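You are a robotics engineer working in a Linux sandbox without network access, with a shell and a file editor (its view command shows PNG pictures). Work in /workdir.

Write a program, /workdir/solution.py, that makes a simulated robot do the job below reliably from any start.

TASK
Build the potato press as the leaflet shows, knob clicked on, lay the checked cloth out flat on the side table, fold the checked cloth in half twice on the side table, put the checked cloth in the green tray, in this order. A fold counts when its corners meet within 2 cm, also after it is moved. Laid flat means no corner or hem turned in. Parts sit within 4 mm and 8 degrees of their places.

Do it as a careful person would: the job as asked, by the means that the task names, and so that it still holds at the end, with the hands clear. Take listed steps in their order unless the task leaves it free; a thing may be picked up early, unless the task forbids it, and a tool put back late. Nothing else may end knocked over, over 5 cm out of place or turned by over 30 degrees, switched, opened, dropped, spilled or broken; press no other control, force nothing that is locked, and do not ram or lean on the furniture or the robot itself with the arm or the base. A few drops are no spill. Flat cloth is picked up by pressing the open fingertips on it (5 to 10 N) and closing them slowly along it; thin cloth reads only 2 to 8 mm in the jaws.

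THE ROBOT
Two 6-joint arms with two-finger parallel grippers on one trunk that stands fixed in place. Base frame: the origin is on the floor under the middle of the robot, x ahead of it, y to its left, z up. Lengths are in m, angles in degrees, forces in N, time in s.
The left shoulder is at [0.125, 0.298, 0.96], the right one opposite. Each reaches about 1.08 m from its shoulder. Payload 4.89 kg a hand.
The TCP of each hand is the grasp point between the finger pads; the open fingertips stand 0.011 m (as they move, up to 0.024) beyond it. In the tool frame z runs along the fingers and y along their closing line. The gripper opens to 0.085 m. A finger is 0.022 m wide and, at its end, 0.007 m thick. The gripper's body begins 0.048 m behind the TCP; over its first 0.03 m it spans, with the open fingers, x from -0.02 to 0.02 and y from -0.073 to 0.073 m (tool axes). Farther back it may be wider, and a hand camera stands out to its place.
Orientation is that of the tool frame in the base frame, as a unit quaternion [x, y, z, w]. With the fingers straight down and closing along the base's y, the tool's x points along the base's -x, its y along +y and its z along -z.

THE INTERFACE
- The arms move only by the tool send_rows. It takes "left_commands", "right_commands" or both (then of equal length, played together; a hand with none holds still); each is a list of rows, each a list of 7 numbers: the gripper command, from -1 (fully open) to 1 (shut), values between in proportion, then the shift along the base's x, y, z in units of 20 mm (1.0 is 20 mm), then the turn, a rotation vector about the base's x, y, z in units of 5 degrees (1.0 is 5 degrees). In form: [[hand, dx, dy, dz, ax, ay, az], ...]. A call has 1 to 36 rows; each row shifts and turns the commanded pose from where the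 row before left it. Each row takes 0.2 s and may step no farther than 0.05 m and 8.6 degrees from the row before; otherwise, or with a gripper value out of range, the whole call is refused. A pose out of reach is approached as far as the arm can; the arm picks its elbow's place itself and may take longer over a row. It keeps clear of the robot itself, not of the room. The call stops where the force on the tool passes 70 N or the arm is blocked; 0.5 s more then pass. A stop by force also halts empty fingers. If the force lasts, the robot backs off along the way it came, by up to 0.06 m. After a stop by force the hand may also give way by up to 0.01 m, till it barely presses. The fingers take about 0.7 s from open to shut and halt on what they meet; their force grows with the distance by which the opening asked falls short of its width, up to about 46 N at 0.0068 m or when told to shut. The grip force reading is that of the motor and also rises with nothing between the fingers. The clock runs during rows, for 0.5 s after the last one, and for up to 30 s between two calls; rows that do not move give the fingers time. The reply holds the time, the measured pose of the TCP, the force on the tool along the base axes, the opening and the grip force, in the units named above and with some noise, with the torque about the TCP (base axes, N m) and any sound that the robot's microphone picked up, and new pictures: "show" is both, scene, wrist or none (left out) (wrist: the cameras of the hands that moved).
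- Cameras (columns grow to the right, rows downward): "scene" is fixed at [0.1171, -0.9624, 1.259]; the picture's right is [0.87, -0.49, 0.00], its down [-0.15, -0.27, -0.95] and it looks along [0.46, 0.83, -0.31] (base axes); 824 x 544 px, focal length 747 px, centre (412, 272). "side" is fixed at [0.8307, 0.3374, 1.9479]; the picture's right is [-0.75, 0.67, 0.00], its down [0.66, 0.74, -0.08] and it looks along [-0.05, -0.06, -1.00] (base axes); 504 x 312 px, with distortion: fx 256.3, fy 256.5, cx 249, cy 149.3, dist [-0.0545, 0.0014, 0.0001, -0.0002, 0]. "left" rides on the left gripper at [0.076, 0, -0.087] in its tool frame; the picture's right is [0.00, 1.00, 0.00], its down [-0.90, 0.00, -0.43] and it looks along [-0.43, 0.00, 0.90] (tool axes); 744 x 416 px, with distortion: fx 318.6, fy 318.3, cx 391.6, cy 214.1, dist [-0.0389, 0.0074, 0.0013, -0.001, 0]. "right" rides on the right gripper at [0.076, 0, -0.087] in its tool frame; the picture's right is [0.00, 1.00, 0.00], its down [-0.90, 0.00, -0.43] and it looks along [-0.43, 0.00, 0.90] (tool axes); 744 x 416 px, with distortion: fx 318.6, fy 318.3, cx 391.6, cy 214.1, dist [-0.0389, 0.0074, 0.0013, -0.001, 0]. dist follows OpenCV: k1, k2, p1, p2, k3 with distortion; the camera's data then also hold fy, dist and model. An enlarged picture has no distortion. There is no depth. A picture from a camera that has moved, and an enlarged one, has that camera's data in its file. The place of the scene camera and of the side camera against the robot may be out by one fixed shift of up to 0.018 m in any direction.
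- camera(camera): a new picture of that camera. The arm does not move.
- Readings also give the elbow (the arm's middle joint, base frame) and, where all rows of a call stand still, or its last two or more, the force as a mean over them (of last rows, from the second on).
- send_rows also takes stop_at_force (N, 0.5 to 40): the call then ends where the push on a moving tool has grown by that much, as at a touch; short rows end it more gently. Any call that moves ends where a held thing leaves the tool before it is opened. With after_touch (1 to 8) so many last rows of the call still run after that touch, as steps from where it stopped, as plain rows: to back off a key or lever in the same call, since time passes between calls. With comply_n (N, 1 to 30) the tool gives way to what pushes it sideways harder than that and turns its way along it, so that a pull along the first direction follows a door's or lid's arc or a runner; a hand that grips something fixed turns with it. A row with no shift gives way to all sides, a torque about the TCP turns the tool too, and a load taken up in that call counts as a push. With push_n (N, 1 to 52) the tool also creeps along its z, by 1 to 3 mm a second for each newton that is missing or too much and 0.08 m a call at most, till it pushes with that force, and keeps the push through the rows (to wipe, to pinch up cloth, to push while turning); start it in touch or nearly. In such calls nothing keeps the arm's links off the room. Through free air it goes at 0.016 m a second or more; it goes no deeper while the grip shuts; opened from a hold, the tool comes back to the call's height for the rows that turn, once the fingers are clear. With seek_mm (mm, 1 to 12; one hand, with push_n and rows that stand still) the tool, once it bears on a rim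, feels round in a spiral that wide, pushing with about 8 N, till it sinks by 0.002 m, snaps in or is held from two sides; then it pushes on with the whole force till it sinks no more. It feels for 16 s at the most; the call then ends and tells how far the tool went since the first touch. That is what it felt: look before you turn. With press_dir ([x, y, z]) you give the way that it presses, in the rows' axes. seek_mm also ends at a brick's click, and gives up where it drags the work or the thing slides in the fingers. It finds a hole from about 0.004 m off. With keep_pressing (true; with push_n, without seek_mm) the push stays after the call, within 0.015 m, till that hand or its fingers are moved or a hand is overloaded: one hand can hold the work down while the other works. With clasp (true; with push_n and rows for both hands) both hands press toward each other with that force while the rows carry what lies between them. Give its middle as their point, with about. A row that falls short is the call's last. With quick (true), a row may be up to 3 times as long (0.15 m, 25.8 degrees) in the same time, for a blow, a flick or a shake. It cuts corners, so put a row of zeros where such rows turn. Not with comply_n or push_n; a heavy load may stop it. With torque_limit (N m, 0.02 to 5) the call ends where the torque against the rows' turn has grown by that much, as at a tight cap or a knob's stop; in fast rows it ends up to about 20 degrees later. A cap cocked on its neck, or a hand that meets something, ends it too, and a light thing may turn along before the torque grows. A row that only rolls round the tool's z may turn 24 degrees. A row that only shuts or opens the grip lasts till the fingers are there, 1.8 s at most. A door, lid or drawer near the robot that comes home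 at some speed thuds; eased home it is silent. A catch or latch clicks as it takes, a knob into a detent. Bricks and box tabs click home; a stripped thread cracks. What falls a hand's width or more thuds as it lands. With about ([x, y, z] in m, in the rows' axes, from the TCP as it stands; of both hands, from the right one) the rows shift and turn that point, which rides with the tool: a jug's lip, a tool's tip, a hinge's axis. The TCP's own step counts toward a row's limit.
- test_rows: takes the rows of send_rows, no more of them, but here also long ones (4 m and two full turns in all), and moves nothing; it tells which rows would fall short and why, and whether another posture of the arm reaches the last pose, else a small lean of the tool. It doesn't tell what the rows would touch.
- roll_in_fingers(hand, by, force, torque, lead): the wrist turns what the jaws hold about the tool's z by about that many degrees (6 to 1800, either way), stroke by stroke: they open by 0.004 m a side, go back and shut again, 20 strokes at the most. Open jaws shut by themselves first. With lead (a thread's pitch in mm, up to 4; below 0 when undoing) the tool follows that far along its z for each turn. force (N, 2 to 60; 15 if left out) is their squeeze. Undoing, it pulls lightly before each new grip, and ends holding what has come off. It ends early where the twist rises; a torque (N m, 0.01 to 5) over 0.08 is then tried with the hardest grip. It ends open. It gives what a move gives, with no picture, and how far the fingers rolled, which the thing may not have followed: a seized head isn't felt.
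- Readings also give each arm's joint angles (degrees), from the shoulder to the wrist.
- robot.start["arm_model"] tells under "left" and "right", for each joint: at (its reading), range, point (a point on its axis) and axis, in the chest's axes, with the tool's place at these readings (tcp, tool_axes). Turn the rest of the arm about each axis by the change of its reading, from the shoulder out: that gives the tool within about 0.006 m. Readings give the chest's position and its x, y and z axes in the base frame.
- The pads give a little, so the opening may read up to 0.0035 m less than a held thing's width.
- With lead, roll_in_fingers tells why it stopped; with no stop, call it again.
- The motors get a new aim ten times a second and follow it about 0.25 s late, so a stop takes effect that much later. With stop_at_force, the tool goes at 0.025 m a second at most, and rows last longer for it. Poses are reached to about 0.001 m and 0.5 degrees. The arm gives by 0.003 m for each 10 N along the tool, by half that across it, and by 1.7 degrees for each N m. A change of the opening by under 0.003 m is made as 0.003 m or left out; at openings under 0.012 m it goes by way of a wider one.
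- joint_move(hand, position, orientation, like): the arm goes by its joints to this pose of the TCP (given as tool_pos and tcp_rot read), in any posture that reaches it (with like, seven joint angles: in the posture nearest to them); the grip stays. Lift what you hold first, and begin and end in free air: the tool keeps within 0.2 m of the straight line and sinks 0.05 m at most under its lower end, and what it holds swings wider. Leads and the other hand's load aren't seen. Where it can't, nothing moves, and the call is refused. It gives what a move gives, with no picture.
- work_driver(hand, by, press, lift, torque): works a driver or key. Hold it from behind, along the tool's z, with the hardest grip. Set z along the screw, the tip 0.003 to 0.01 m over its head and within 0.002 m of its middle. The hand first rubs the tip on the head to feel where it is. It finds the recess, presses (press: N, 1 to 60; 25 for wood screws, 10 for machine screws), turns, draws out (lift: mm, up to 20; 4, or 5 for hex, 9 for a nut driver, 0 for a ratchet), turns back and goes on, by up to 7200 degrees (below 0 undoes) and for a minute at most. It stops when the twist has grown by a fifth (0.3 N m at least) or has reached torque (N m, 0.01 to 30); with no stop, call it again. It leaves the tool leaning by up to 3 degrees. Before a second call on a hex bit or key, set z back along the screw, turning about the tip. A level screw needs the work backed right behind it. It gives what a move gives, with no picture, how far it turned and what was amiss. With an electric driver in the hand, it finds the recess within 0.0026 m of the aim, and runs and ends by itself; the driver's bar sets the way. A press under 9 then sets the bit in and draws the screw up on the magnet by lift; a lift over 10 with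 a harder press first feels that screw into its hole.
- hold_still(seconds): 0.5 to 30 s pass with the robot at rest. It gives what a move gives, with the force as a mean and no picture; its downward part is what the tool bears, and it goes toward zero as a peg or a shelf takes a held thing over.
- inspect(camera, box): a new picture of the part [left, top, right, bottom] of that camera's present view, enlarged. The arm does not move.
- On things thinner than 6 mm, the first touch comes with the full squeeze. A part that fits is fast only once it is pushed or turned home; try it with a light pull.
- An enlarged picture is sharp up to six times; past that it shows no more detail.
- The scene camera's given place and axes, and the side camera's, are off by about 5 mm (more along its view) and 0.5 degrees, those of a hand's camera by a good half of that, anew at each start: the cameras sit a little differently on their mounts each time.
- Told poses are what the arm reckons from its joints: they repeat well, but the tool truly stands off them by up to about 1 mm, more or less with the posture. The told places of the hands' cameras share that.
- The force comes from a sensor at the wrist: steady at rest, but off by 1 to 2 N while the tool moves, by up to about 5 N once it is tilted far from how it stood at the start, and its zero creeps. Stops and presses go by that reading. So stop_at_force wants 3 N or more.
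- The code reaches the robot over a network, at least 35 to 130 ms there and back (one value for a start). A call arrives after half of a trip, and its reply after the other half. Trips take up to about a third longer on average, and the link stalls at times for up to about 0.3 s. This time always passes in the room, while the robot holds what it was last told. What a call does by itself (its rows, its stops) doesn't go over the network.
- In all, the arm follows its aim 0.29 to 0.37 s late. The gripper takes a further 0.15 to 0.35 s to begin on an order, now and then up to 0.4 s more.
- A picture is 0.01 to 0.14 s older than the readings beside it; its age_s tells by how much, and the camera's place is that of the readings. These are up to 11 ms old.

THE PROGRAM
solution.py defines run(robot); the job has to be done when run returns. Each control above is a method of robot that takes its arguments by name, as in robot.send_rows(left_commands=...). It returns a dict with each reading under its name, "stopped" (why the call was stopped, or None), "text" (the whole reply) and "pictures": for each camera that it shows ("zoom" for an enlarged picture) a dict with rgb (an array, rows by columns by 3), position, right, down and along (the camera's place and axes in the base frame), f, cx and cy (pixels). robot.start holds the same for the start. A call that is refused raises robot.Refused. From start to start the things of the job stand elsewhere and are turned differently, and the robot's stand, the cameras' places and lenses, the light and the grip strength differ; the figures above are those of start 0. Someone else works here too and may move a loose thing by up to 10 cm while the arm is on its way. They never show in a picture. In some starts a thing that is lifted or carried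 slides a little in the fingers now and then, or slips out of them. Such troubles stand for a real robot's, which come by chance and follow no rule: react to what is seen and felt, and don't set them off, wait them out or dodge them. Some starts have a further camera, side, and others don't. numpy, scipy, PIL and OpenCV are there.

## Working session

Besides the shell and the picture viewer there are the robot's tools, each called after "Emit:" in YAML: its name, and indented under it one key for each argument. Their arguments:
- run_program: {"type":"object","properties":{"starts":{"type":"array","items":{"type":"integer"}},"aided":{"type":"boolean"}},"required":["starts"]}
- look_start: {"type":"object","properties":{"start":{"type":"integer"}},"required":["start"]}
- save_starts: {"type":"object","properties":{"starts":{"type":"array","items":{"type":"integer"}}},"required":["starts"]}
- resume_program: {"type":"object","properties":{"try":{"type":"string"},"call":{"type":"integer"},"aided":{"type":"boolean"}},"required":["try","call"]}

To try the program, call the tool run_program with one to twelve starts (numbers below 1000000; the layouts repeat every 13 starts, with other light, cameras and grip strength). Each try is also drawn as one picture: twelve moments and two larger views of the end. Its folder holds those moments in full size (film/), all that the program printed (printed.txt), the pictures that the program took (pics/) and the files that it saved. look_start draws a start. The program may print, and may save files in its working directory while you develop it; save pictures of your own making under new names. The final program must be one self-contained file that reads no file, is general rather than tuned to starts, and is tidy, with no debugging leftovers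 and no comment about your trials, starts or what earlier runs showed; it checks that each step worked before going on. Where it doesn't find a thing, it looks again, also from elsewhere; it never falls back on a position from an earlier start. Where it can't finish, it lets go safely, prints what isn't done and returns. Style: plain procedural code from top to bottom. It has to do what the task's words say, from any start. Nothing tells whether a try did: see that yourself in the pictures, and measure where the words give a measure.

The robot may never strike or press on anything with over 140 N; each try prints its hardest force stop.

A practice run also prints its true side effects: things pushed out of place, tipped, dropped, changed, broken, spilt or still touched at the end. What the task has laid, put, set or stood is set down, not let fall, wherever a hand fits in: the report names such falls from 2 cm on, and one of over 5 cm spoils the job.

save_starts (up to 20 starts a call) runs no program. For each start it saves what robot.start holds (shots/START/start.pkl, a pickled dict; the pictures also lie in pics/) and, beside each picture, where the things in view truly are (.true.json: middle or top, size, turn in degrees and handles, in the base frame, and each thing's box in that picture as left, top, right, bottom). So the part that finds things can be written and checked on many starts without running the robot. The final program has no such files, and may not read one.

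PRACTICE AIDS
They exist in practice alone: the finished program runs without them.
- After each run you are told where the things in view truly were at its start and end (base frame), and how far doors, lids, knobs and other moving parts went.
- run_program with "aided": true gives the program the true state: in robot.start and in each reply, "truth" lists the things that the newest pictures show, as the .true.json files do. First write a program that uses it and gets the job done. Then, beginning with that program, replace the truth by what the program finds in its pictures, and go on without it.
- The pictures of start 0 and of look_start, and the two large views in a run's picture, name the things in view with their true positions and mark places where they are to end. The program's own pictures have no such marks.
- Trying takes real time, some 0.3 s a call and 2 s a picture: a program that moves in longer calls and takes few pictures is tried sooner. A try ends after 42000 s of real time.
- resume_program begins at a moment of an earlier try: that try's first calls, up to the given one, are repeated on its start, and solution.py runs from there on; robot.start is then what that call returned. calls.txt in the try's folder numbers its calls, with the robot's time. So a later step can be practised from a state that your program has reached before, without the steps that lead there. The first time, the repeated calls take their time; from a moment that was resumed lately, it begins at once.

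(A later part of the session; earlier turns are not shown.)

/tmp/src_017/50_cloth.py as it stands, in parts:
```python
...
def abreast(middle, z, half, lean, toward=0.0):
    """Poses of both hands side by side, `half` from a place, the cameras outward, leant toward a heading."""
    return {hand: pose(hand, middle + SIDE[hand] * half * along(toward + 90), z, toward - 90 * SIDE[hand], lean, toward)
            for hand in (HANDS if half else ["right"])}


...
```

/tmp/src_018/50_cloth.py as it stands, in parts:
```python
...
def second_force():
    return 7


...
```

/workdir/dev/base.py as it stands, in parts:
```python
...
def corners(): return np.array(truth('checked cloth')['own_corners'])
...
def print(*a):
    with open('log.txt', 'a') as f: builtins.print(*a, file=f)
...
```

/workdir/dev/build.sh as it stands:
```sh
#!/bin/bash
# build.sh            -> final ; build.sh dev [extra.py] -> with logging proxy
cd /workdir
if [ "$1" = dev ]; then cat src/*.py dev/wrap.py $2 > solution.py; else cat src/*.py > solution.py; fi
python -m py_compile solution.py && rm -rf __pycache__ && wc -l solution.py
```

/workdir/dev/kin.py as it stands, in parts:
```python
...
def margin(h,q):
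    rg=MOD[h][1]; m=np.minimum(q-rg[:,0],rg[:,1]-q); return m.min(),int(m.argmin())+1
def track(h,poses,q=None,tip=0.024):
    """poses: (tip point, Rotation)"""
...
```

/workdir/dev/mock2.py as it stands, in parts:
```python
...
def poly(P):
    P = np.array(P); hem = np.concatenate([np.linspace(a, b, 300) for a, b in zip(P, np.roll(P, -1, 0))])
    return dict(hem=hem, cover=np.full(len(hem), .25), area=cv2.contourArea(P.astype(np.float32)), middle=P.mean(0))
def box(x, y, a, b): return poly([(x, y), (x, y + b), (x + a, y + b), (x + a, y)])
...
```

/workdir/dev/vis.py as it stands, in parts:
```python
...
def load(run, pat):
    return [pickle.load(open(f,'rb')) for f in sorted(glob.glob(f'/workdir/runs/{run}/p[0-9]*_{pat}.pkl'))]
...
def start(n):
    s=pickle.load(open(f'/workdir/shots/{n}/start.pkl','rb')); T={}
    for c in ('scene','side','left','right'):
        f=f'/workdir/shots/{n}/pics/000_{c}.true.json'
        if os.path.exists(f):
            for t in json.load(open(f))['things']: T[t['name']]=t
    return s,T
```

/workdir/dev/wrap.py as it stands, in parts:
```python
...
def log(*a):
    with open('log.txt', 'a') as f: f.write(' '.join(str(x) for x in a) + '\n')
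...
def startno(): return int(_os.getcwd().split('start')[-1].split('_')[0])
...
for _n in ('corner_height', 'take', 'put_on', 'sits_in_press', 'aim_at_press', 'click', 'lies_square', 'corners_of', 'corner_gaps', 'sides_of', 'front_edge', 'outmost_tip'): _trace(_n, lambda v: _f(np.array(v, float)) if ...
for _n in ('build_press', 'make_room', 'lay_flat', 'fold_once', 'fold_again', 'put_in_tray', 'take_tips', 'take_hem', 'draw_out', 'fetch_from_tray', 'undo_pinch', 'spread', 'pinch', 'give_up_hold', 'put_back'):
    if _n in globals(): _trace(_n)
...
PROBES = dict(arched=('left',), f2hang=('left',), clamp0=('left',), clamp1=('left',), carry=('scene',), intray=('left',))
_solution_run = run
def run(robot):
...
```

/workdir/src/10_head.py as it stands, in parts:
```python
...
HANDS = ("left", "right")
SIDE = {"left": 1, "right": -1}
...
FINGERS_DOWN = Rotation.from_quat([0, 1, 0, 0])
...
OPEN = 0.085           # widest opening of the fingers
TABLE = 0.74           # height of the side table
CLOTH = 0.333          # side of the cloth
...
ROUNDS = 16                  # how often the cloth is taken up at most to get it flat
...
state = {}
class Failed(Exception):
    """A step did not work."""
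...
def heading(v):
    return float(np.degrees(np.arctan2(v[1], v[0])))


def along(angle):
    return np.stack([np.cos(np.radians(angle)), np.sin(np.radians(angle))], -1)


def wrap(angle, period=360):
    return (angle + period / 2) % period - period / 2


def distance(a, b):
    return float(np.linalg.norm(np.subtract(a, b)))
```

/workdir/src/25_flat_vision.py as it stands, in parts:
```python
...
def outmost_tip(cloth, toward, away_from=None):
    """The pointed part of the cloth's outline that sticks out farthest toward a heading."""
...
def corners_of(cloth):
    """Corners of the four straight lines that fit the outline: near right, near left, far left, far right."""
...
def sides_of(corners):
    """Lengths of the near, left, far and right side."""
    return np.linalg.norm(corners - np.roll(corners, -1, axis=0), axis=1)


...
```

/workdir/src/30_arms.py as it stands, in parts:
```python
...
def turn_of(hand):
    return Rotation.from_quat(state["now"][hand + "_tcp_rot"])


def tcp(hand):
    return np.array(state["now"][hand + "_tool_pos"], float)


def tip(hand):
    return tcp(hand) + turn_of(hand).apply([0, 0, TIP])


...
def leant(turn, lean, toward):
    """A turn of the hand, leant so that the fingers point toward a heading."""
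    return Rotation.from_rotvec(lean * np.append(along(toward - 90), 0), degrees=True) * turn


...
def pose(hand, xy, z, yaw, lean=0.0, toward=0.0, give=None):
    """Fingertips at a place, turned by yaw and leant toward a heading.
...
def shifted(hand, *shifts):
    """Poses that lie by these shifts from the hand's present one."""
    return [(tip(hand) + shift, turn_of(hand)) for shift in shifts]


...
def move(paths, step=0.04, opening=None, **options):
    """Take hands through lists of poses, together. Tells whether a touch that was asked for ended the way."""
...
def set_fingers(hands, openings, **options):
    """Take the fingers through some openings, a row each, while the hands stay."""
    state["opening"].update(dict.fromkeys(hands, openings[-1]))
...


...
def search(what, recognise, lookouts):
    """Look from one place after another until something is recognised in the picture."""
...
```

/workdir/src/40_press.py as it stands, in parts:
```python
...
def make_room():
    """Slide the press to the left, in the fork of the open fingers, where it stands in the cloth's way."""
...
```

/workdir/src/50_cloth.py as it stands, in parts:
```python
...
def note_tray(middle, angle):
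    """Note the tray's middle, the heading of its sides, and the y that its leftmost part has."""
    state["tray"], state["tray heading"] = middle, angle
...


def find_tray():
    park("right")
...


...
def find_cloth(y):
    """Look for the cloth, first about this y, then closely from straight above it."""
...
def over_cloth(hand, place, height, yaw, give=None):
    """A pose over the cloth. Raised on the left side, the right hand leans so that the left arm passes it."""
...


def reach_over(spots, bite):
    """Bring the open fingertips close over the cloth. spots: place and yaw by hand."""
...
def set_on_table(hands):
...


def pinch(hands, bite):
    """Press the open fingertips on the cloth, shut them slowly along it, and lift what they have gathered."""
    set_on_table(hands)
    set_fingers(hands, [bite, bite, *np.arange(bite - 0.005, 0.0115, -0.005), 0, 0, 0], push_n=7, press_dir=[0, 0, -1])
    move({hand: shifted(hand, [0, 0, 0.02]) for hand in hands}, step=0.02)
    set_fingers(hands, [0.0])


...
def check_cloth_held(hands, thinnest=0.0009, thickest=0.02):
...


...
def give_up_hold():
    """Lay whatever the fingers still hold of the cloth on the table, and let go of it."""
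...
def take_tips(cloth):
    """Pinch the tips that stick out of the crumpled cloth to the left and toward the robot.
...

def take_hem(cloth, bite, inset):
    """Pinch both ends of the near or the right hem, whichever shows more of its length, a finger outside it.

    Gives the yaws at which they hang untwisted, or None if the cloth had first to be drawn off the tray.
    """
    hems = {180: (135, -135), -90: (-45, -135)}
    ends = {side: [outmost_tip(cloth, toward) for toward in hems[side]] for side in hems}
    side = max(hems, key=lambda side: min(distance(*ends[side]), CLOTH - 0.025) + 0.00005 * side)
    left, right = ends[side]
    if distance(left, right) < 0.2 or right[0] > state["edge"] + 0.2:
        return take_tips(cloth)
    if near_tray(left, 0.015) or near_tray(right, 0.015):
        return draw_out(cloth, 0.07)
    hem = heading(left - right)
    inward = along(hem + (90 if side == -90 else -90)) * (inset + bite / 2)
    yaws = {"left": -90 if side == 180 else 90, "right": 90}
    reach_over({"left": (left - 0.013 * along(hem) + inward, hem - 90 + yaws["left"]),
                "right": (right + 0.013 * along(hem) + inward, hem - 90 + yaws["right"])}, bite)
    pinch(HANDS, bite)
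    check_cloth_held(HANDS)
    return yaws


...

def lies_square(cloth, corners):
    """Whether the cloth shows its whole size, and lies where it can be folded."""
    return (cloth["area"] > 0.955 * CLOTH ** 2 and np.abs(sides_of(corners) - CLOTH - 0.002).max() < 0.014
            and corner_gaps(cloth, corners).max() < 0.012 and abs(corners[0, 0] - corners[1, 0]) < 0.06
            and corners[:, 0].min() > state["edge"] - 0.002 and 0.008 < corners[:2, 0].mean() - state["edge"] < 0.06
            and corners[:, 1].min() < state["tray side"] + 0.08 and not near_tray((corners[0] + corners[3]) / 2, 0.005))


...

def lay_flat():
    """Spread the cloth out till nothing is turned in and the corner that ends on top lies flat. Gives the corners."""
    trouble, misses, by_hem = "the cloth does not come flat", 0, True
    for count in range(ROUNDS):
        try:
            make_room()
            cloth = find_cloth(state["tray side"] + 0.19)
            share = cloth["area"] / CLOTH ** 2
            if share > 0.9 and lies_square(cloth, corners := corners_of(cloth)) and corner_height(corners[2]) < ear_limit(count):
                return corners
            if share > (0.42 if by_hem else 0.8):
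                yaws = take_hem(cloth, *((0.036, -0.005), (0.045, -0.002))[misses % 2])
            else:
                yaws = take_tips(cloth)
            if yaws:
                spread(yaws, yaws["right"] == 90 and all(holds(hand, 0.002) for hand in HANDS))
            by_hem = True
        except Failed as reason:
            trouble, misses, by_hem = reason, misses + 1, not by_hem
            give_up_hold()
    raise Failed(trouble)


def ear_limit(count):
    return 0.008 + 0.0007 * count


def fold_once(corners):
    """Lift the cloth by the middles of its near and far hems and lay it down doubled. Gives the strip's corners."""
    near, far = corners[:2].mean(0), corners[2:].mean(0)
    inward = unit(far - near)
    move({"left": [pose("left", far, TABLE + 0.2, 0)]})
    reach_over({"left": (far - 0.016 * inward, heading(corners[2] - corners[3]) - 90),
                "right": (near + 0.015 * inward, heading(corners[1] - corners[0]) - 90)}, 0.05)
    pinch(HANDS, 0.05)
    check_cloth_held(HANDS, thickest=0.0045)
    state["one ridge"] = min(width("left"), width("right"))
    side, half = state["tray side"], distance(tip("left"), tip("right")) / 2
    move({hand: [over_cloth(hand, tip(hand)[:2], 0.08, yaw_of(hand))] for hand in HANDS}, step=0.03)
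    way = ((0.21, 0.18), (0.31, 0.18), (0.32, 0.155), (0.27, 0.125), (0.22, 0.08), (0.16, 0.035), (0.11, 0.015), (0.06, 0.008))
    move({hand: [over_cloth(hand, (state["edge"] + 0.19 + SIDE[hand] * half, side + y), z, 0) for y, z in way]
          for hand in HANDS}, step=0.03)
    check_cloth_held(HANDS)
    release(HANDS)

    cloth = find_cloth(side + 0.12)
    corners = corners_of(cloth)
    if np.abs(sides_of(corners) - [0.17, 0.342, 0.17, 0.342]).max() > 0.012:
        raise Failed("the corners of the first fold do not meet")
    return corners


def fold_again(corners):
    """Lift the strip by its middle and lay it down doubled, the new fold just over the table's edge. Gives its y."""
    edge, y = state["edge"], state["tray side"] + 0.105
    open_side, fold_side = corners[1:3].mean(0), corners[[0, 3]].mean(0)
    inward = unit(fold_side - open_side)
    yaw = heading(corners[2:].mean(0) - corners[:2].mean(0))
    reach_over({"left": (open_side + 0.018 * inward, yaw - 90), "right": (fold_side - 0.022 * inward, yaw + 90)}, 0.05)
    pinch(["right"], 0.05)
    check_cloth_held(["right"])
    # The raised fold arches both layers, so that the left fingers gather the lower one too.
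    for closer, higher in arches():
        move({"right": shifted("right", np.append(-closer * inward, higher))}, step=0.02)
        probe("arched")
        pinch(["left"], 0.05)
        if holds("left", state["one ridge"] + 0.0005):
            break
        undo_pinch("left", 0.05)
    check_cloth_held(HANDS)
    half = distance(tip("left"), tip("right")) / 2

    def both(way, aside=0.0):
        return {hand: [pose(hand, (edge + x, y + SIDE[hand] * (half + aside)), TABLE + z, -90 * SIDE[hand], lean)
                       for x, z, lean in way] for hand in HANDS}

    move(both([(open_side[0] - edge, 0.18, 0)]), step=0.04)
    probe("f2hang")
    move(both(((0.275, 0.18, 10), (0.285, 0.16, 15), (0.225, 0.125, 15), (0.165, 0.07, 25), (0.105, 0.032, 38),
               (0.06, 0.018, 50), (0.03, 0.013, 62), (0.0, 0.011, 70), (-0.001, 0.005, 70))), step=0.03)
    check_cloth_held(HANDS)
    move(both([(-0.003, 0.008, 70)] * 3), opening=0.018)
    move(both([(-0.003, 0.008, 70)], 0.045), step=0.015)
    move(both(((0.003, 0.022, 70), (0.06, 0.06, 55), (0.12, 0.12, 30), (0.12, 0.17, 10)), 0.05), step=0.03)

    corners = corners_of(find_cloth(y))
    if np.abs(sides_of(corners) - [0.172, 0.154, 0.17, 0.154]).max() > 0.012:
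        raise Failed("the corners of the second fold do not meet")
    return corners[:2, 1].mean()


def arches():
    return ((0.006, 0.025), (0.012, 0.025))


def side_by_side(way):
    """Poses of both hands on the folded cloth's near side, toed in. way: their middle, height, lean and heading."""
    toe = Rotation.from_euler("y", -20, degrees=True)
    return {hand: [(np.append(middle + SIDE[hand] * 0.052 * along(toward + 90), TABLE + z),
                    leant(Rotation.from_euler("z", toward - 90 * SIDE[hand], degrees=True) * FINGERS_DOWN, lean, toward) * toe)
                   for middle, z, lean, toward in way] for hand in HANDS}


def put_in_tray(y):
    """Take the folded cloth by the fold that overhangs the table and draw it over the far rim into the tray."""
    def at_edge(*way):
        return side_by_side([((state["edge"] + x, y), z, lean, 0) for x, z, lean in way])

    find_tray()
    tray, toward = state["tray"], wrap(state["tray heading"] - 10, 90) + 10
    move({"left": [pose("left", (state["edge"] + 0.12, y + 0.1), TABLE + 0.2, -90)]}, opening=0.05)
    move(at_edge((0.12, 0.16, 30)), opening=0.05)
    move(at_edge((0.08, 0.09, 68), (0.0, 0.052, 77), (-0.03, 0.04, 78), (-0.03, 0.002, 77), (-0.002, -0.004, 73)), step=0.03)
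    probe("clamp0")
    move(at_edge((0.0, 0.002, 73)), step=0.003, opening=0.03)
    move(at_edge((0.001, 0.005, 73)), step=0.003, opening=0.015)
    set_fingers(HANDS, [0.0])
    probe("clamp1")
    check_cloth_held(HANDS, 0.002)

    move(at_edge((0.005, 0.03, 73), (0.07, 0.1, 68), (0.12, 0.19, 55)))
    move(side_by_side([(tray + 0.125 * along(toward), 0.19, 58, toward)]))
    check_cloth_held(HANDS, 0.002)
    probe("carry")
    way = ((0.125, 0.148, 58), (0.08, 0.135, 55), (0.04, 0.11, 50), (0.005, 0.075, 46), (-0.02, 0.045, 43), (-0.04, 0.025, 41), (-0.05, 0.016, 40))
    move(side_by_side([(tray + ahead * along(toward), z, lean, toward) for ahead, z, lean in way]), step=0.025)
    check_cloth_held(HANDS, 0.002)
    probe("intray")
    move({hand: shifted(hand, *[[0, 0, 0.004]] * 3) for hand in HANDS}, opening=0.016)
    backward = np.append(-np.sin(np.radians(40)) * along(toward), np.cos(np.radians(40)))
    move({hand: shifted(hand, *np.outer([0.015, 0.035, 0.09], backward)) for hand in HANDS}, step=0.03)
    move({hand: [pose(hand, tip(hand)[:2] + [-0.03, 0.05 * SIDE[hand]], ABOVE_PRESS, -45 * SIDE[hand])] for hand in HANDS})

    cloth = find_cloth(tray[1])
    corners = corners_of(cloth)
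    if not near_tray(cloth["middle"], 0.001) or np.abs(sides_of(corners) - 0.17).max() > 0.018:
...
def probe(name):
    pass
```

```bash
cd /workdir; for s in 92 93 99; do grep "set_fingers/gather" runs/018_start$s/log.txt | tail -4 | cut -c1-120; echo; done; sed -n '213,219p' runs/018_start95/calls.txt | cut -c1-140; grep -nE "#21[3-8]|call 21[3-8]" runs/018_start95/log.txt | cut -c1-120; grep -nE "findcloth-layflatZ call|^CLOTH" runs/019_start111/log.txt | cut -c1-120; cat dev/x_kin.py | head -40
```

```text
  325.7 #175 set_fingers/gather/pinch 12 l [789,319,742] F[2,0,6] w2.4 r [781,14,742] F[-2,-1,7] w2.4  
  363.2 #191 set_fingers/gather/pinch 12 l [786,160,743] F[1,1,9] w2.4 r [783,31,742] F[0,0,10] w8.0  
  378.9 #196 set_fingers/gather/fold_again 12 l [786,161,743] F[-2,1,11] w5.2  
  394.9 #201 set_fingers/gather/fold_again 12 l [786,160,743] F[-3,-1,13] w2.8  

  303.4 #170 set_fingers/gather/pinch 11 l [637,343,742] F[-1,0,8] w4.4 r [614,40,742] F[0,2,6] w4.1  
  359.8 #197 set_fingers/gather/pinch 12 l [932,175,743] F[1,-1,8] w2.4 r [625,178,742] F[1,1,7] w2.4  
  398.4 #213 set_fingers/gather/pinch 12 l [784,167,743] F[1,0,12] w2.4 r [781,39,742] F[0,1,10] w4.8  
  408.8 #218 set_fingers/gather/fold_again 12 l [784,167,743] F[0,-1,9] w2.7  

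  266.0 #147 set_fingers/gather/pinch 12 l [772,319,743] F[1,0,6] w2.3 r [787,17,742] F[2,0,7] w2.3  
  307.3 #163 set_fingers/gather/pinch 12 l [784,177,743] F[0,0,11] w5.9 r [783,49,742] F[1,0,10] w3.6  
  324.1 #168 set_fingers/gather/fold_again 12 l [784,177,743] F[-1,-1,10] w5.6  
  336.4 #173 set_fingers/gather/fold_again 12 l [783,177,744] F[-2,-1,13] w8.5  

213 405.0 s send_rows
214 407.5 s send_rows
215 407.6 s camera
216 408.8 s send_rows
217 408.8 s inspect
218 412.5 s send_rows
219 414.1 s send_rows
343:  405.0 #213 raise_hands/search/find_cloth 2 l [936,122,904] F[0,1,0] w40.3  
344:  407.5 #214 search/find_cloth/fold_once 9 l [713,182,1131] F[0,0,0] w85.1  
345:  pic 43 findcloth-foldonce call 215
348:  408.8 #216 find_cloth/fold_once/fold_once 1 l [705,190,1135] F[0,1,1] w85.1  
349:  pic 44 findcloth-foldonceZ call 217
355:  412.5 #218 pinch/fold_again 13 l [787,258,860] F[-1,1,1] w50.5 r [787,128,859] F[1,0,0] w50.2  
200:  pic 38 findcloth-layflatZ call 127
201:CLOTH findcloth-layflatZ 0.18 [[778,184,1],[834,91,1],[926,86,1],[846,267,24]]
225:  pic 40 findcloth-layflatZ call 141
226:CLOTH findcloth-layflatZ 0.24 [[772,192,1],[838,96,1],[967,163,1],[904,364,11]]
259:  pic 42 findcloth-layflatZ call 164
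260:CLOTH findcloth-layflatZ 0.64 [[912,104,4],[706,175,7],[732,445,1],[890,418,3]]
286:  pic 44 findcloth-layflatZ call 179
287:CLOTH findcloth-layflatZ 0.62 [[882,109,4],[690,174,3],[727,444,1],[878,422,3]]
320:  pic 46 findcloth-layflatZ call 202
321:CLOTH findcloth-layflatZ 0.75 [[668,148,1],[899,159,5],[900,420,3],[653,411,1]]
350:  pic 48 findcloth-layflatZ call 220
351:CLOTH findcloth-layflatZ 0.88 [[993,148,22],[674,119,3],[641,385,1],[952,405,19]]
380:  pic 50 findcloth-layflatZ call 238
381:CLOTH findcloth-layflatZ 0.87 [[635,138,3],[956,147,17],[949,409,15],[624,399,1]]
412:  pic 52 findcloth-layflatZ call 256
413:CLOTH findcloth-layflatZ 0.85 [[933,101,1],[917,432,5],[659,410,6],[689,78,1]]
441:  pic 54 findcloth-layflatZ call 273
442:CLOTH findcloth-layflatZ 0.91 [[626,84,5],[621,413,15],[893,425,4],[902,95,4]]
def rows_for(paths, step=0.04):
    got = {}
    global send
    keep = send
    def send(rows, **o): got.update(rows); return True
    move(paths, step=step); send = keep
    return got
def test(tag, paths):
    rows = {}
    for hand, path in paths.items():
        p, R = tcp(hand), turn_of(hand); rows[hand + '_commands'] = []
        for q, Q in path:
            q = q - Q.apply([0, 0, TIP]); rows[hand + '_commands'].append([0.0, *((q - p) / .02).tolist(), *((Q * R.inv()).as_rotvec(degrees=True) / 5).tolist()]); p, R = q, Q
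    r = state['robot']._r.test_rows(**rows)
    log(tag, '|', r['text'][:700].replace('\n', ' '))
def experiment(robot):
    begin(robot)
    ys = [0.1, 0.2, 0.26, 0.29, 0.32, 0.35, 0.38, 0.41, 0.44]
    for z in (0.005, 0.18):
        for lyaw, ryaw in ((0, 0), (-90, 90), (90, 90), (-45, 45), (90, -90)):
            for ll, rl in ((0, 0), (0, 15), (0, 30), (-15, 15), (0, 45), (25, 25)):
                test(f'z{z} yaw{lyaw},{ryaw} lean{ll},{rl}', {'left': [pose('left', (0.94, y), TABLE + z, lyaw, ll, 90) for y in ys], 'right': [pose('right', (0.63, y), TABLE + z, ryaw, rl, 90) for y in ys]})
```

```bash
cd /workdir; cp -r src /tmp/src_019; python - <<'E'
import re
s=open('src/50_cloth.py').read()
a=s.index('def take_hem('); b=s.index('def lies_square(')
s=s[:a]+'''def slide(spots, goals, opening):
    """Press the fingertips on the cloth and slide it through some goals. spots, goals: place and yaw by hand."""
    reach_over(spots, opening)
    set_on_table(list(spots))
    set_fingers(list(spots), [opening] * 2, push_n=6, press_dir=[0, 0, -1])
    move({hand: [pose(hand, place, tip(hand)[2], yaw) for place, yaw in goals[hand]] for hand in spots},
         step=0.015, push_n=6, press_dir=[0, 0, -1])
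    move({hand: shifted(hand, [0, 0, 0.04]) for hand in spots}, step=0.025)


def turn_round(cloth, by):
    """Turn the cloth on the table under the open fingers, clear of the tray."""
    middle = np.array([state["edge"] + 0.15, state["tray side"] + 0.25])
    back = np.array([state["edge"] + 0.2, state["tray side"] + 0.21])
    slide({"left": (cloth["middle"], -by / 2)}, {"left": [(middle, -by / 2), (middle, 0), (middle, by / 2), (back, by / 2)]}, 0.065)


def over_edge(places, way, toward=0.0):
    """Poses that reach for the cloth where it overhangs the table. way: x beyond the edge, height and lean."""
    return {hand: [pose(hand, (state["edge"] + x, y), TABLE + z, -90 * SIDE[hand], lean) for x, z, lean in way]
            for hand, y in places.items()}


def clamp(places):
    """Shut the fingers above and below what overhangs the table's edge. places: the y of each hand."""
    move(over_edge(places, ((0.03, 0.07, 25), (-0.03, 0.06, 55), (-0.05, 0.035, 65), (-0.05, -0.002, 65), (-0.002, -0.006, 65))),
         step=0.03, opening=0.06)
    probe("clamp0")
    move(over_edge(places, [(0.001, 0.0, 65)]), step=0.003, opening=0.03)
    move(over_edge(places, [(0.002, 0.005, 65)]), step=0.003, opening=0.015)
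    set_fingers(HANDS, [0.0])
    probe("clamp1")


def take_corners(left, right):
    """Slide the near corners a little over the table's edge and clamp them there, which leaves no crease."""
    hem, half = heading(left - right), distance(left, right) / 2
    y = state["tray side"] + 0.2
    inward = 0.047 * along(hem - 90)
    spots = {"left": (left - 0.04 * along(hem) + inward, hem - 180), "right": (right + 0.04 * along(hem) + inward, hem)}
    middle = (spots["left"][0] + spots["right"][0]) / 2
    goals = {hand: [] for hand in HANDS}
    for share in (0.33, 0.67, 1.0):
        place, angle = middle + share * ([state["edge"] + 0.027, y] - middle), hem + share * (90 - hem)
        for hand in HANDS:
            goals[hand].append((place + SIDE[hand] * (half - 0.04) * along(angle), angle - 90 - 90 * SIDE[hand]))
    slide(spots, goals, 0.0)
    clamp({hand: y + SIDE[hand] * (half - 0.013) for hand in HANDS})
    check_cloth_held(HANDS, 0.0004)
    return {hand: -90 * SIDE[hand] for hand in HANDS}


def spread(yaws):
    """Hang the cloth before the table, stretch it, draw it up over the edge and let its corners fall flat."""
    edge = state["edge"]
    half = max(distance(tip("left"), tip("right")) / 2 - 0.015, 0.095)
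    y = state["tray side"] + 0.03 + CLOTH / 2

    def both(way):
        return {hand: [pose(hand, (edge + x, y + SIDE[hand] * half), TABLE + z, yaws[hand]) for x, z in way] for hand in HANDS}

    lift = {hand: [over_cloth(hand, tip(hand)[:2] - [0.03, 0], 0.16, yaws[hand])] for hand in HANDS}
    move({hand: lift[hand] + path for hand, path in both(((0.025, 0.34), (-0.055, 0.32))).items()})
    check_cloth_held(HANDS, 0.0004)
    wider = {hand: shifted(hand, [0, SIDE[hand] * (0.16 - half), 0]) for hand in HANDS}
    taut = move(wider, step=0.005, stop_at_force=4)
    check_cloth_held(HANDS, 0.0004)
    half = (tip("left")[1] - tip("right")[1]) / 2 - 0.001 * taut
    y = min(y, state["tray side"] + 0.075 + half)
    end = 0.305 if half > 0.14 else 0.315
    move(both(((-0.045, 0.11), (0.045, 0.065), (end - 0.05, 0.065), (end, 0.06))))
    check_cloth_held(HANDS, 0.0004)
    creeping = [(end + 0.005 * row, 0.06 - 0.001 * row) for row in range(1, 7)]
    move(both(creeping + [(end + 0.045, 0.06), (end + 0.045, 0.1)]), opening=0.02)


'''+s[b:]
a=s.index('def lay_flat('); b=s.index('def fold_once(')
s=s[:a]+'''def lay_flat():
    """Spread the cloth out till nothing is turned in. Gives its corners.

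    Each round turns the cloth over, and the table's edge opens what is turned under at its trailing hem.
    Where two rounds have not helped, the cloth is turned so that its other hems come to trail.
    """
    trouble, in_vain = "the cloth does not come flat", 0
    for _ in range(ROUNDS):
        try:
            make_room()
            cloth = find_cloth(state["tray side"] + 0.19)
            share = cloth["area"] / CLOTH ** 2
            if share > 0.9 and lies_square(cloth, corners := corners_of(cloth)):
                return corners
            left, right = outmost_tip(cloth, 135), outmost_tip(cloth, -135)
            whole = sides_of(corners_of(cloth)) > CLOTH - 0.014
            if share > 0.7 and (in_vain >= 2 or whole[1::2].all() and not whole[::2].any()):
                turn_round(cloth, 180 if whole[::2].all() and not whole[1::2].any() else 90)
                in_vain = 0
            elif share < 0.42 or in_vain >= 3 or distance(left, right) < 0.2 or right[0] > state["edge"] + 0.2:
                if yaws := take_tips(cloth):
                    spread(yaws)
                in_vain = 0
            else:
                in_vain += 1
                spread(take_corners(left, right))
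        except Failed as reason:
            trouble = reason
            give_up_hold()
    raise Failed(trouble)


'''+s[b:]
a=s.index('    pinch(["right"], 0.05)\n'); b=s.index('    half = distance(tip("left"), tip("right")) / 2\n\n    def both(way, aside')
s=s[:a]+'''    pinch(HANDS, 0.05, second_force())
    check_cloth_held(HANDS, state["one ridge"] + 0.0003)
'''+s[b:]
s=s.replace('''def arches():
    return ((0.006, 0.025), (0.012, 0.025))''','''def second_force():
    return 7''')
s=s.replace('def pinch(hands, bite):','def pinch(hands, bite, force=7):').replace('0.0115, -0.005), 0, 0, 0], push_n=7','0.0115, -0.005), 0, 0, 0], push_n=force')
open('src/50_cloth.py','w').write(s)
E
cat > /tmp/k1.py <<'E'
import sys; sys.path.insert(0,'/workdir/dev')
exec(''.join(open('/workdir/src/'+f).read() for f in ('10_head.py','20_vision.py','25_flat_vision.py','30_arms.py','40_press.py','50_cloth.py')))
import kin
state['edge']=0.593
way=((0.03,0.07,0),(0.03, 0.07, 25), (-0.03, 0.06, 55), (-0.05, 0.035, 65), (-0.05, -0.002, 65), (-0.002, -0.006, 65),(0.002,.005,65),(-0.028,0.16,0),(0.025,.34,0),(-0.055,.32,0),(-.045,.11,0))
for h,ys in (('left',(0.1,0.16,0.23,0.3,0.35,0.42)),('right',(-0.02,0.03,0.1,0.16))):
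    for y in ys:
        P=over_edge({h:y},way)[h]; T=kin.track(h,P)
        print(h,y,[ '%d/j%d'%kin.margin(h,q) for q,e in T],'err %.3f'%max(e for q,e in T))
E
python /tmp/k1.py
```

```text
left 0.1 ['67/j3', '50/j3', '35/j3', '28/j4', '24/j4', '28/j4', '29/j4', '63/j3', '71/j3', '75/j3', '58/j3'] err 0.000
left 0.16 ['62/j3', '44/j3', '28/j3', '18/j4', '15/j4', '20/j4', '21/j4', '58/j3', '76/j3', '70/j3', '52/j3'] err 0.000
left 0.23 ['58/j3', '39/j3', '22/j3', '7/j4', '4/j4', '11/j4', '13/j4', '54/j3', '79/j5', '66/j3', '48/j3'] err 0.000
left 0.3 ['54/j3', '35/j3', '17/j3', '-1/j4', '-4/j4', '4/j4', '6/j4', '50/j3', '77/j3', '63/j3', '44/j3'] err 0.000
left 0.35 ['53/j3', '34/j3', '15/j3', '-6/j4', '-9/j4', '1/j4', '3/j4', '49/j3', '76/j3', '62/j3', '43/j3'] err 0.000
left 0.42 ['52/j3', '33/j3', '13/j3', '-6/j4', '-9/j4', '1/j4', '3/j4', '48/j3', '71/j6', '61/j3', '42/j3'] err 0.000
right -0.02 ['75/j2', '58/j3', '44/j3', '40/j4', '37/j4', '40/j4', '41/j4', '72/j3', '62/j3', '77/j3', '66/j3'] err 0.000
right 0.03 ['71/j2', '65/j3', '45/j5', '38/j5', '38/j5', '42/j5', '42/j5', '78/j3', '55/j3', '71/j3', '72/j3'] err 0.000
right 0.1 ['65/j2', '64/j5', '42/j5', '34/j5', '34/j5', '37/j5', '38/j5', '73/j3', '42/j3', '60/j3', '75/j2'] err 0.000
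right 0.16 ['58/j3', '63/j5', '39/j5', '32/j5', '32/j5', '34/j5', '35/j5', '63/j3', '25/j3', '49/j3', '69/j3'] err 0.000
```

```bash
cd /workdir; cat > /tmp/k1.py <<'E'
import sys; sys.path.insert(0,'/workdir/dev')
exec(''.join(open('/workdir/src/'+f).read() for f in ('10_head.py','20_vision.py','25_flat_vision.py','30_arms.py','40_press.py','50_cloth.py')))
import kin
state['edge']=0.593
for L in (55,60):
  way=((0.03,0.07,0),(0.03, 0.07, 25), (-0.022, 0.05, L), (-0.024, -0.006, L), (0.0, -0.006, L),(0.002,.003,L))
  for h,ys in (('left',(0.3,0.35,0.42)),):
    for y in ys:
        P=over_edge({h:y},way)[h]; T=kin.track(h,P)
        print(L,h,y,[ '%d/j%d'%kin.margin(h,q) for q,e in T],'err %.3f'%max(e for q,e in T))
for L in (55,60,65):
  for y in (0.08,0.13,0.18):
    P=side_by_side([((0.593+x,y),z,l,0) for x,z,l in ((0.1,0.1,0),(0.03, 0.07, 25), (-0.022, 0.05, L), (-0.024, -0.006, L), (0.0, -0.006, L))])
    print(L,y,[[ '%d/j%d'%kin.margin(h,q) for q,e in kin.track(h,P[h])][2:] for h in HANDS])
E
python /tmp/k1.py; python - <<'E'
import json,glob
for s in range(0,13):
    f=glob.glob(f'/workdir/shots/{s}/**/*side.true.json',recursive=True) or glob.glob(f'/workdir/shots/{s}/**/*scene.true.json',recursive=True)
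    if not f: continue
    t=json.load(open(f[0])); t=t if isinstance(t,list) else t.get('things',t)
    for x in t:
        if 'tray' in x['name']: print(s,{k:v for k,v in x.items() if k not in('box','name')})
E
```

```text
55 left 0.3 ['54/j3', '35/j3', '19/j3', '16/j4', '21/j4', '22/j4'] err 0.000
55 left 0.35 ['53/j3', '34/j3', '16/j3', '13/j4', '19/j4', '20/j4'] err 0.000
55 left 0.42 ['52/j3', '33/j3', '15/j3', '13/j4', '19/j4', '20/j4'] err 0.000
60 left 0.3 ['54/j3', '35/j3', '15/j4', '8/j4', '13/j4', '14/j4'] err 0.000
60 left 0.35 ['53/j3', '34/j3', '12/j4', '4/j4', '10/j4', '11/j4'] err 0.000
60 left 0.42 ['52/j3', '33/j3', '11/j4', '4/j4', '10/j4', '11/j4'] err 0.000
55 0.08 [['27/j3', '23/j4', '27/j4'], ['44/j3', '40/j4', '43/j4']]
55 0.13 [['23/j3', '20/j4', '24/j4'], ['50/j3', '46/j4', '48/j4']]
55 0.18 [['20/j3', '18/j4', '22/j4'], ['57/j3', '51/j2', '51/j2']]
60 0.08 [['22/j4', '16/j4', '20/j4'], ['39/j4', '34/j4', '36/j4']]
60 0.13 [['18/j4', '12/j4', '16/j4'], ['45/j4', '40/j4', '42/j4']]
60 0.18 [['16/j4', '9/j4', '14/j4'], ['51/j4', '46/j4', '48/j2']]
65 0.08 [['14/j4', '9/j4', '13/j4'], ['32/j4', '28/j4', '30/j4']]
65 0.13 [['10/j4', '5/j4', '9/j4'], ['38/j4', '34/j4', '36/j4']]
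65 0.18 [['7/j4', '2/j4', '6/j4'], ['45/j4', '41/j4', '42/j4']]
0 {'top': [0.909, -0.182, 0.744], 'size': [0.222, 0.222], 'yaw': -58.0}
1 {'top': [0.868, -0.178, 0.744], 'size': [0.222, 0.222], 'yaw': -65.0}
1 {'centre': [0.868, -0.178, 0.752], 'size': [0.23, 0.23, 0.025], 'yaw': -65.0, 'tilt': 0, 'foot_top_z': [0.74, 0.765]}
2 {'top': [0.865, -0.165, 0.744], 'size': [0.222, 0.222], 'yaw': -71.0}
2 {'centre': [0.865, -0.165, 0.752], 'size': [0.23, 0.23, 0.025], 'yaw': -71.0, 'tilt': 0, 'foot_top_z': [0.74, 0.765]}
3 {'top': [0.848, -0.153, 0.744], 'size': [0.222, 0.222], 'yaw': -117.0}
3 {'centre': [0.848, -0.153, 0.752], 'size': [0.23, 0.23, 0.025], 'yaw': -117.0, 'tilt': 0, 'foot_top_z': [0.74, 0.765]}
4 {'top': [0.889, -0.061, 0.744], 'size': [0.222, 0.222], 'yaw': -97.0}
4 {'centre': [0.889, -0.061, 0.752], 'size': [0.23, 0.23, 0.025], 'yaw': -97.0, 'tilt': 0, 'foot_top_z': [0.74, 0.765]}
5 {'top': [0.894, -0.114, 0.744], 'size': [0.222, 0.222], 'yaw': -99.0}
6 {'top': [0.792, -0.116, 0.744], 'size': [0.222, 0.222], 'yaw': -65.0}
7 {'top': [0.826, -0.07, 0.744], 'size': [0.222, 0.222], 'yaw': -104.0}
7 {'centre': [0.826, -0.07, 0.752], 'size': [0.23, 0.23, 0.025], 'yaw': -104.0, 'tilt': 0, 'foot_top_z': [0.74, 0.765]}
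8 {'top': [0.858, -0.165, 0.744], 'size': [0.222, 0.222], 'yaw': -116.0}
9 {'top': [0.839, -0.081, 0.744], 'size': [0.222, 0.222], 'yaw': -94.0}
9 {'centre': [0.839, -0.081, 0.752], 'size': [0.23, 0.23, 0.025], 'yaw': -94.0, 'tilt': 0, 'foot_top_z': [0.74, 0.765]}
10 {'top': [0.891, -0.086, 0.744], 'size': [0.222, 0.222], 'yaw': -99.0}
11 {'top': [0.838, -0.102, 0.744], 'size': [0.222, 0.222], 'yaw': -120.0}
11 {'centre': [0.838, -0.102, 0.752], 'size': [0.23, 0.23, 0.025], 'yaw': -120.0, 'tilt': 0, 'foot_top_z': [0.74, 0.765]}
12 {'top': [0.925, -0.111, 0.744], 'size': [0.222, 0.222], 'yaw': -69.0}
```

```bash
cd /workdir; python - <<'E'
s=open('src/50_cloth.py').read()
a=s.index('def over_edge('); b=s.index('def take_corners(')
s=s[:a]+'''def abreast(way, half, toe=0):
    """Poses of both hands side by side, toed in by an angle. way: their middle, height, lean and heading."""
    return {hand: [(np.append(middle + SIDE[hand] * half * along(toward + 90), TABLE + z),
                    leant(Rotation.from_euler("z", toward - 90 * SIDE[hand], degrees=True) * FINGERS_DOWN, lean, toward)
                    * Rotation.from_euler("y", -toe, degrees=True))
                   for middle, z, lean, toward in way] for hand in HANDS}


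def clamp(y, half, toe=0):
    """Shut the fingers of both hands above and below what overhangs the table's edge."""
    def at_edge(*way):
        return abreast([((state["edge"] + x, y), z, lean, 0) for x, z, lean in way], half, toe)

    move(at_edge((0.02, 0.07, 30), (-0.022, 0.05, 58), (-0.024, -0.004, 58), (0.0, -0.005, 58)), step=0.03, opening=0.06)
    probe("clamp0")
    move(at_edge((0.002, 0.0, 58)), step=0.003, opening=0.03)
    move(at_edge((0.003, 0.003, 58)), step=0.003, opening=0.015)
    set_fingers(HANDS, [0.0])
    probe("clamp1")


'''+s[b:]
s=s.replace('clamp({hand: y + SIDE[hand] * (half - 0.013) for hand in HANDS})','clamp(y, half - 0.013)')
a=s.index('def side_by_side('); b=s.index('    probe("intray")')
s=s[:a]+'''def put_in_tray(y):
    """Take the folded cloth by the fold that overhangs the table and draw it over the far rim into the tray."""
    half, toe = 0.056, 20
    find_tray()
    tray, toward = state["tray"], wrap(state["tray heading"] - 10, 90) + 10
    over = (state["edge"] + 0.1, y)
    move({"left": [pose("left", (over[0], y + 0.1), TABLE + 0.2, -90)]}, opening=0.06)
    move(abreast([(over, 0.16, 25, 0)], half, toe), opening=0.06)
    clamp(y, half, toe)
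    check_cloth_held(HANDS, 0.002)

    move(abreast([((state["edge"] + 0.02, y), 0.05, 58, 0), (over, 0.19, 55, 0),
                  (tray + 0.125 * along(toward), 0.19, 58, toward)], half, toe))
    check_cloth_held(HANDS, 0.002)
    probe("carry")
    way = ((0.125, 0.148, 58), (0.08, 0.135, 55), (0.04, 0.11, 50), (0.005, 0.075, 46), (-0.02, 0.045, 43), (-0.04, 0.025, 41), (-0.05, 0.016, 40))
    move(abreast([(tray + ahead * along(toward), z, lean, toward) for ahead, z, lean in way], half, toe), step=0.025)
    check_cloth_held(HANDS, 0.002)
'''+s[b:]
open('src/50_cloth.py','w').write(s)
w=open('dev/wrap.py').read()
w=w.replace("'take_hem', ","'take_corners', 'turn_round', 'clamp', ")
w=w.replace("_solution_run = run",'''def restore(robot, d):
    state.update({"robot": robot, "now": robot.start, "opening": {h: (OPEN if robot.start[h + '_grip_width'] > .02 else 0.0) for h in HANDS}, "axis": None, "ruled out": [], "taken from": None,
                  "mount": np.array(d['mount']), "press": np.array(d['press']), "edge": d['edge']})
    state["camera"] = call("camera", camera="left")["pictures"]["left"], turn_of("left"), tcp("left")
    note_tray(np.array(d['tray']), d['heading']); state['one ridge'] = d.get('ridge', .0023)
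_solution_run = run''')
open('dev/wrap.py','w').write(w)
E
cat > dev/res.py <<'E'
"""res.py RUN START CALL -> dict for restore()"""
import sys,re,pickle,glob
run,st,call=sys.argv[1],sys.argv[2],int(sys.argv[3]); d=f'/workdir/runs/{run}_start{st}'
out={}; last=None
for l in open(d+'/log.txt'):
    m=re.search(r'#(\d+) |call (\d+)$',l.strip())
    if m and int(m.group(1) or m.group(2))>call: break
    if l.startswith('  pic'): pic=l.split()[1]; tag=l.split()[2]
    if l.startswith('OK outline') and 'findbuiltpress' in tag: out['press']=eval(l.split('] ',1)[1])[0]
    if l.startswith('OK tray_in') and '(' in l: out['tray'],out['heading']=eval(l.split('] ',1)[1])
p=pickle.load(open(glob.glob(d+'/p%03d_*'%int(pic))[0],'rb')); out['mount']=[round(float(x),5) for x in p['mount']]; out['edge']=round(p['edge'],4)
print(f'{st}: {out},')
E
python dev/res.py 018 95 216; python dev/res.py 019 111 201; grep -n "#201\|#200" runs/019_start111/log.txt | cut -c1-120; grep "set_fingers/pinch/fold_once" runs/019_start106/log.txt | cut -c1-120
```

```text
95: {'tray': [0.8882, -0.0595], 'heading': 83.3, 'press': [0.7825, 0.6432], 'mount': [-0.00065, 5e-05, -0.00165, 0.00578, -0.00029, -0.00473], 'edge': 0.5939},
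111: {'press': [0.8294, 0.6401], 'tray': [0.822, -0.0634], 'heading': 76.6, 'mount': [-0.00319, 0.00366, -0.0006, -0.00458, -0.00259, 0.00028], 'edge': 0.5917},
319:  335.4 #201 find_cloth/lay_flat 2 l [740,270,1083] F[0,0,0] w85.1  
  441.7 #240 set_fingers/pinch/fold_once 12 l [938,172,742] F[1,-1,8] w2.4 r [632,163,742] F[-1,0,7] w2.4  
  443.8 #242 set_fingers/pinch/fold_once 1 l [938,173,757] F[0,0,0] w2.4 r [631,163,758] F[0,0,0] w2.4  
```

```bash
cd /workdir; cat dev/mock2.py | head -90
```

```text
"""dry run of the whole program: kinematics only, perception patched"""
import sys, pickle, json, numpy as np, os, glob
sys.path.insert(0,'/workdir/dev')
from vis import start
exec(''.join(open(f).read() for f in sorted(glob.glob('/workdir/src/*.py'))))
def fz(hand, point, turn):
    fingers = turn.apply([0, 0, 1]); wrist = point - (0.242 + TIP) * fingers - ARM_BASE[hand]
    swing = heading(wrist) + SIDE[hand] * np.degrees(np.arcsin(0.134 / np.hypot(*wrist[:2])))
    e = wrist - 0.1 * unit(np.cross(fingers, np.append(along(swing + 90), 0))) + ARM_BASE[hand]
    return e[2] - TABLE if e[0] > 0.52 else 1
class Robot:
    class Refused(Exception): pass
    def __init__(s, n):
        s.start, s.T = start(n); s.r = dict(s.start, stopped=None, text='snap'); s.calls = 0; s.worst = {}
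    def send_rows(s, left_commands=None, right_commands=None, **kw):
        r = s.r = dict(s.r, stopped=None); s.calls += 1
        f = sys._getframe(1); who = []
        while f: who.append(f.f_code.co_name); f = f.f_back
        who = [w for w in who if w not in ('send', 'move', 'call', 'set_fingers') and w[0] != '<']
        if left_commands and right_commands: assert len(left_commands) == len(right_commands)
        for h, rows in (('left', left_commands), ('right', right_commands)):
            if not rows: continue
            assert 1 <= len(rows) <= 36; json.dumps(rows)
            p = np.array(r[h + '_tool_pos']); R = Rotation.from_quat(r[h + '_tcp_rot'])
            for w in rows:
                assert -1 <= w[0] <= 1 and np.linalg.norm(w[1:4]) * .02 <= .05 + 1e-9 and np.linalg.norm(w[4:]) * 5 <= 8.6, w
                p = p + np.array(w[1:4]) * .02; R = Rotation.from_rotvec(np.array(w[4:]) * 5, degrees=True) * R
                sl = spare_reach(h, p + R.apply([0, 0, TIP]), R); lean = np.degrees(np.arccos(min(1, -R.apply([0, 0, 1])[2])))
                k = (who[0], h[0]); o = s.worst.get(k, (1, 0, 1, 1)); s.worst[k] = (min(o[0], sl), max(o[1], lean), min(o[2], 0.816 - sl), min(o[3], fz(h, p + R.apply([0, 0, TIP]), R)))
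            if who[0] == 'put_on' and 'stop_at_force' in kw and (s.__dict__.update(tg=not s.__dict__.get('tg', False)) or not s.tg): p[2] += 0.008; r['stopped'] = 'asked'
            r[h + '_tool_pos'] = p.tolist(); r[h + '_tcp_rot'] = R.as_quat().tolist()
            held = PARTS[s.part]['width'] if 'build_press' in who else 0.005 if 'fold_again' in who else 0.0024
            r[h + '_grip_width'] = max(held, (1 - rows[-1][0]) * .0425)
        r['clock'] += 0.5 + 0.2 * len(left_commands or right_commands)
        return r
    def camera(s, camera): return dict(s.r, pictures={camera: s.start['pictures'][camera]})
    def inspect(s, camera, box):
        assert box[0] < box[2] and box[1] < box[3], box; json.dumps(box)
        return dict(s.r, pictures={'zoom': s.start['pictures'][camera]})
NM=dict(beaker='press beaker',sieve='press sieve',plunger='press plunger',lid='guide lid',knob='press knob')
def spot(p, name, rise=0, near=None, avoid=()):
    if rise == 0 and name in PARTS and sys._getframe(1).f_locals.get('name') == name: R.part = name
    return np.array(R.T[NM.get(name, 'press beaker') if rise == 0 else 'press beaker']['centre'][:2]), 1
def outline(p, name, m, rise=0, search=0): return np.array(m), 1, None
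def mount_error(v, m): return np.zeros(6), 0
_ch = corner_height
def corner_height(c):
    with np.errstate(all='ignore'): _ch(c)
    return 0
def front_edge(p): return 0.594
def tray_in(p): t = R.T['cloth tray']; return np.array(t['top'][:2]), t['yaw']
def poly(P):
    P = np.array(P); hem = np.concatenate([np.linspace(a, b, 300) for a, b in zip(P, np.roll(P, -1, 0))])
    return dict(hem=hem, cover=np.full(len(hem), .25), area=cv2.contourArea(P.astype(np.float32)), middle=P.mean(0))
def box(x, y, a, b): return poly([(x, y), (x, y + b), (x + a, y + b), (x + a, y)])
def cloth_in(p, z=0):
    f = sys._getframe(1); who = []
    while f: who.append(f.f_code.co_name); f = f.f_back
    s = state['tray side']
    if 'fold_once' in who: return box(0.615, s + 0.04, 0.34, 0.17)
    if 'fold_again' in who: return box(0.594, s + 0.02, 0.154, 0.17)
    if 'put_in_tray' in who: return box(*(state['tray'] - 0.085), 0.17, 0.17)
    if 'corner_height' in who: return box(0.617, s + 0.022, 0.333, 0.333)
    R.looks += 1
    if R.looks <= 2:
        C = np.array(R.T['checked cloth']['own_corners'])[:, :2]
        if distance(C[0], C[3]) < 0.18: C[3] += 0.11 * along(70)
        return poly(C)
    return box(0.617, s + 0.022, 0.333, 0.333)
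for n in (map(int, sys.argv[1:]) if sys.argv[1:] else range(13)):
    R = Robot(n); R.looks = 0; R.part = 'lid'; state.clear(); run(R)
    print(n, 'calls', R.calls, 't %.0f' % R.r['clock'], 'side %.3f' % state['tray side'], ' '.join('%s.%s:%d/%d/d%d/z%d' % (k[0], k[1], v[0] * 1000, v[1], v[2] * 1000, v[3] * 1000) for k, v in R.worst.items() if v[0] < 0.003 or v[2] < 0.335 or v[3] < 0.15))
```

```bash
cd /workdir; python - <<'E'
s=open('dev/mock2.py').read()
s=s.replace("""    return box(0.617, s + 0.022, 0.333, 0.333)
for n""","""    if R.looks == 3: return box(0.65, s + 0.05, 0.333, 0.3)
    if R.looks in (4, 5): return box(0.65, s + 0.03, 0.3, 0.333)
    if R.looks == 6: return poly([(0.7, s + 0.05), (0.62, s + 0.37), (0.85, s + 0.37), (0.9, s + 0.1)])
    return box(0.617, s + 0.022, 0.333, 0.333)
for n""")
s=s.replace("""                k = (who[0], h[0]); o""","""                q, e = kin.ik(h, p, R.as_matrix(), s.q[h]); s.q[h] = q; mg, j = kin.margin(h, q)
                if mg < 4 or e > 0.002: s.lim[(who[0], h[0], j)] = min(s.lim.get((who[0], h[0], j), (99, 0)), (round(mg), round(1000 * e)))
                k = (who[0], h[0]); o""")
s=s.replace("s.calls = 0; s.worst = {}","s.calls = 0; s.worst = {}; s.lim = {}; s.q = {h: kin.track(h, [(np.array(s.start[h + '_tool_pos']), Rotation.from_quat(s.start[h + '_tcp_rot']))], tip=0)[0][0] for h in HANDS}")
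s=s.replace("from vis import start","from vis import start\nimport kin")
s=s.replace("' '.join('%s.%s:%d/%d/d%d/z%d' % (k[0], k[1], v[0] * 1000, v[1], v[2] * 1000, v[3] * 1000) for k, v in R.worst.items() if v[0] < 0.003 or v[2] < 0.335 or v[3] < 0.15))","' '.join('%s.%s:%d/%d/z%d' % (k[0], k[1], v[0] * 1000, v[1], v[3] * 1000) for k, v in R.worst.items() if v[0] < 0.002 or v[3] < 0.13), R.lim)")
open('dev/mock2.py','w').write(s)
E
python dev/mock2.py 2>&1 | cut -c1-330
```

```text
Done: build the press, lay the cloth flat, fold it twice, put it in the tray
0 calls 177 t 314 side -0.033  {}
Done: build the press, lay the cloth flat, fold it twice, put it in the tray
1 calls 177 t 314 side -0.033  {}
Done: build the press, lay the cloth flat, fold it twice, put it in the tray
2 calls 177 t 314 side -0.026  {}
Done: build the press, lay the cloth flat, fold it twice, put it in the tray
3 calls 177 t 316 side -0.007  {}
Done: build the press, lay the cloth flat, fold it twice, put it in the tray
4 calls 177 t 318 side 0.063  {('fold_again', 'l', 4): (1, 0)}
Done: build the press, lay the cloth flat, fold it twice, put it in the tray
5 calls 177 t 315 side 0.013  {}
Done: build the press, lay the cloth flat, fold it twice, put it in the tray
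6 calls 177 t 315 side 0.029  {}
Done: build the press, lay the cloth flat, fold it twice, put it in the tray
7 calls 177 t 318 side 0.063  {('fold_again', 'l', 4): (1, 0)}
Done: build the press, lay the cloth flat, fold it twice, put it in the tray
8 calls 177 t 315 side -0.020  {}
Done: build the press, lay the cloth flat, fold it twice, put it in the tray
9 calls 177 t 315 side 0.038  {('fold_again', 'l', 4): (3, 0)}
Done: build the press, lay the cloth flat, fold it twice, put it in the tray
10 calls 177 t 316 side 0.041  {('fold_again', 'l', 4): (3, 0)}
Done: build the press, lay the cloth flat, fold it twice, put it in the tray
11 calls 177 t 321 side 0.046  {('fold_again', 'l', 4): (3, 0)}
Done: build the press, lay the cloth flat, fold it twice, put it in the tray
12 calls 168 t 289 side 0.030  {}
```

```bash
cd /workdir; sed -i 's/(0.03, 0.013, 62), (0.0, 0.011, 70), (-0.001, 0.005, 70)/(0.03, 0.013, 60), (0.0, 0.011, 66), (-0.001, 0.005, 66)/; s/(-0.003, 0.008, 70)/(-0.003, 0.008, 66)/g; s/(0.003, 0.022, 70)/(0.003, 0.022, 66)/' src/50_cloth.py
cat > dev/x_res.py <<'E'
SAVED = {
95: {'tray': [0.8882, -0.0595], 'heading': 83.3, 'press': [0.7825, 0.6432], 'mount': [-0.00065, 5e-05, -0.00165, 0.00578, -0.00029, -0.00473], 'edge': 0.5939},
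111: {'press': [0.8294, 0.6401], 'tray': [0.822, -0.0634], 'heading': 76.6, 'mount': [-0.00319, 0.00366, -0.0006, -0.00458, -0.00259, 0.00028], 'edge': 0.5917},
}
ROUNDS = 3
PROBES = dict(f2hang=('left',), clamp0=('left', 'right'), clamp1=('left',), carry=('scene',), intray=('left',))
def experiment(robot):
    restore(robot, SAVED[startno()])
    try:
        if startno() == 95:
            put_in_tray(fold_again(corners_of(find_cloth(state["tray side"] + 0.12))))
        else:
            lay_flat()
    except Failed as e:
        print(e); find_cloth(0.2)
E
dev/build.sh dev dev/x_res.py
```

```text
1215 solution.py
```

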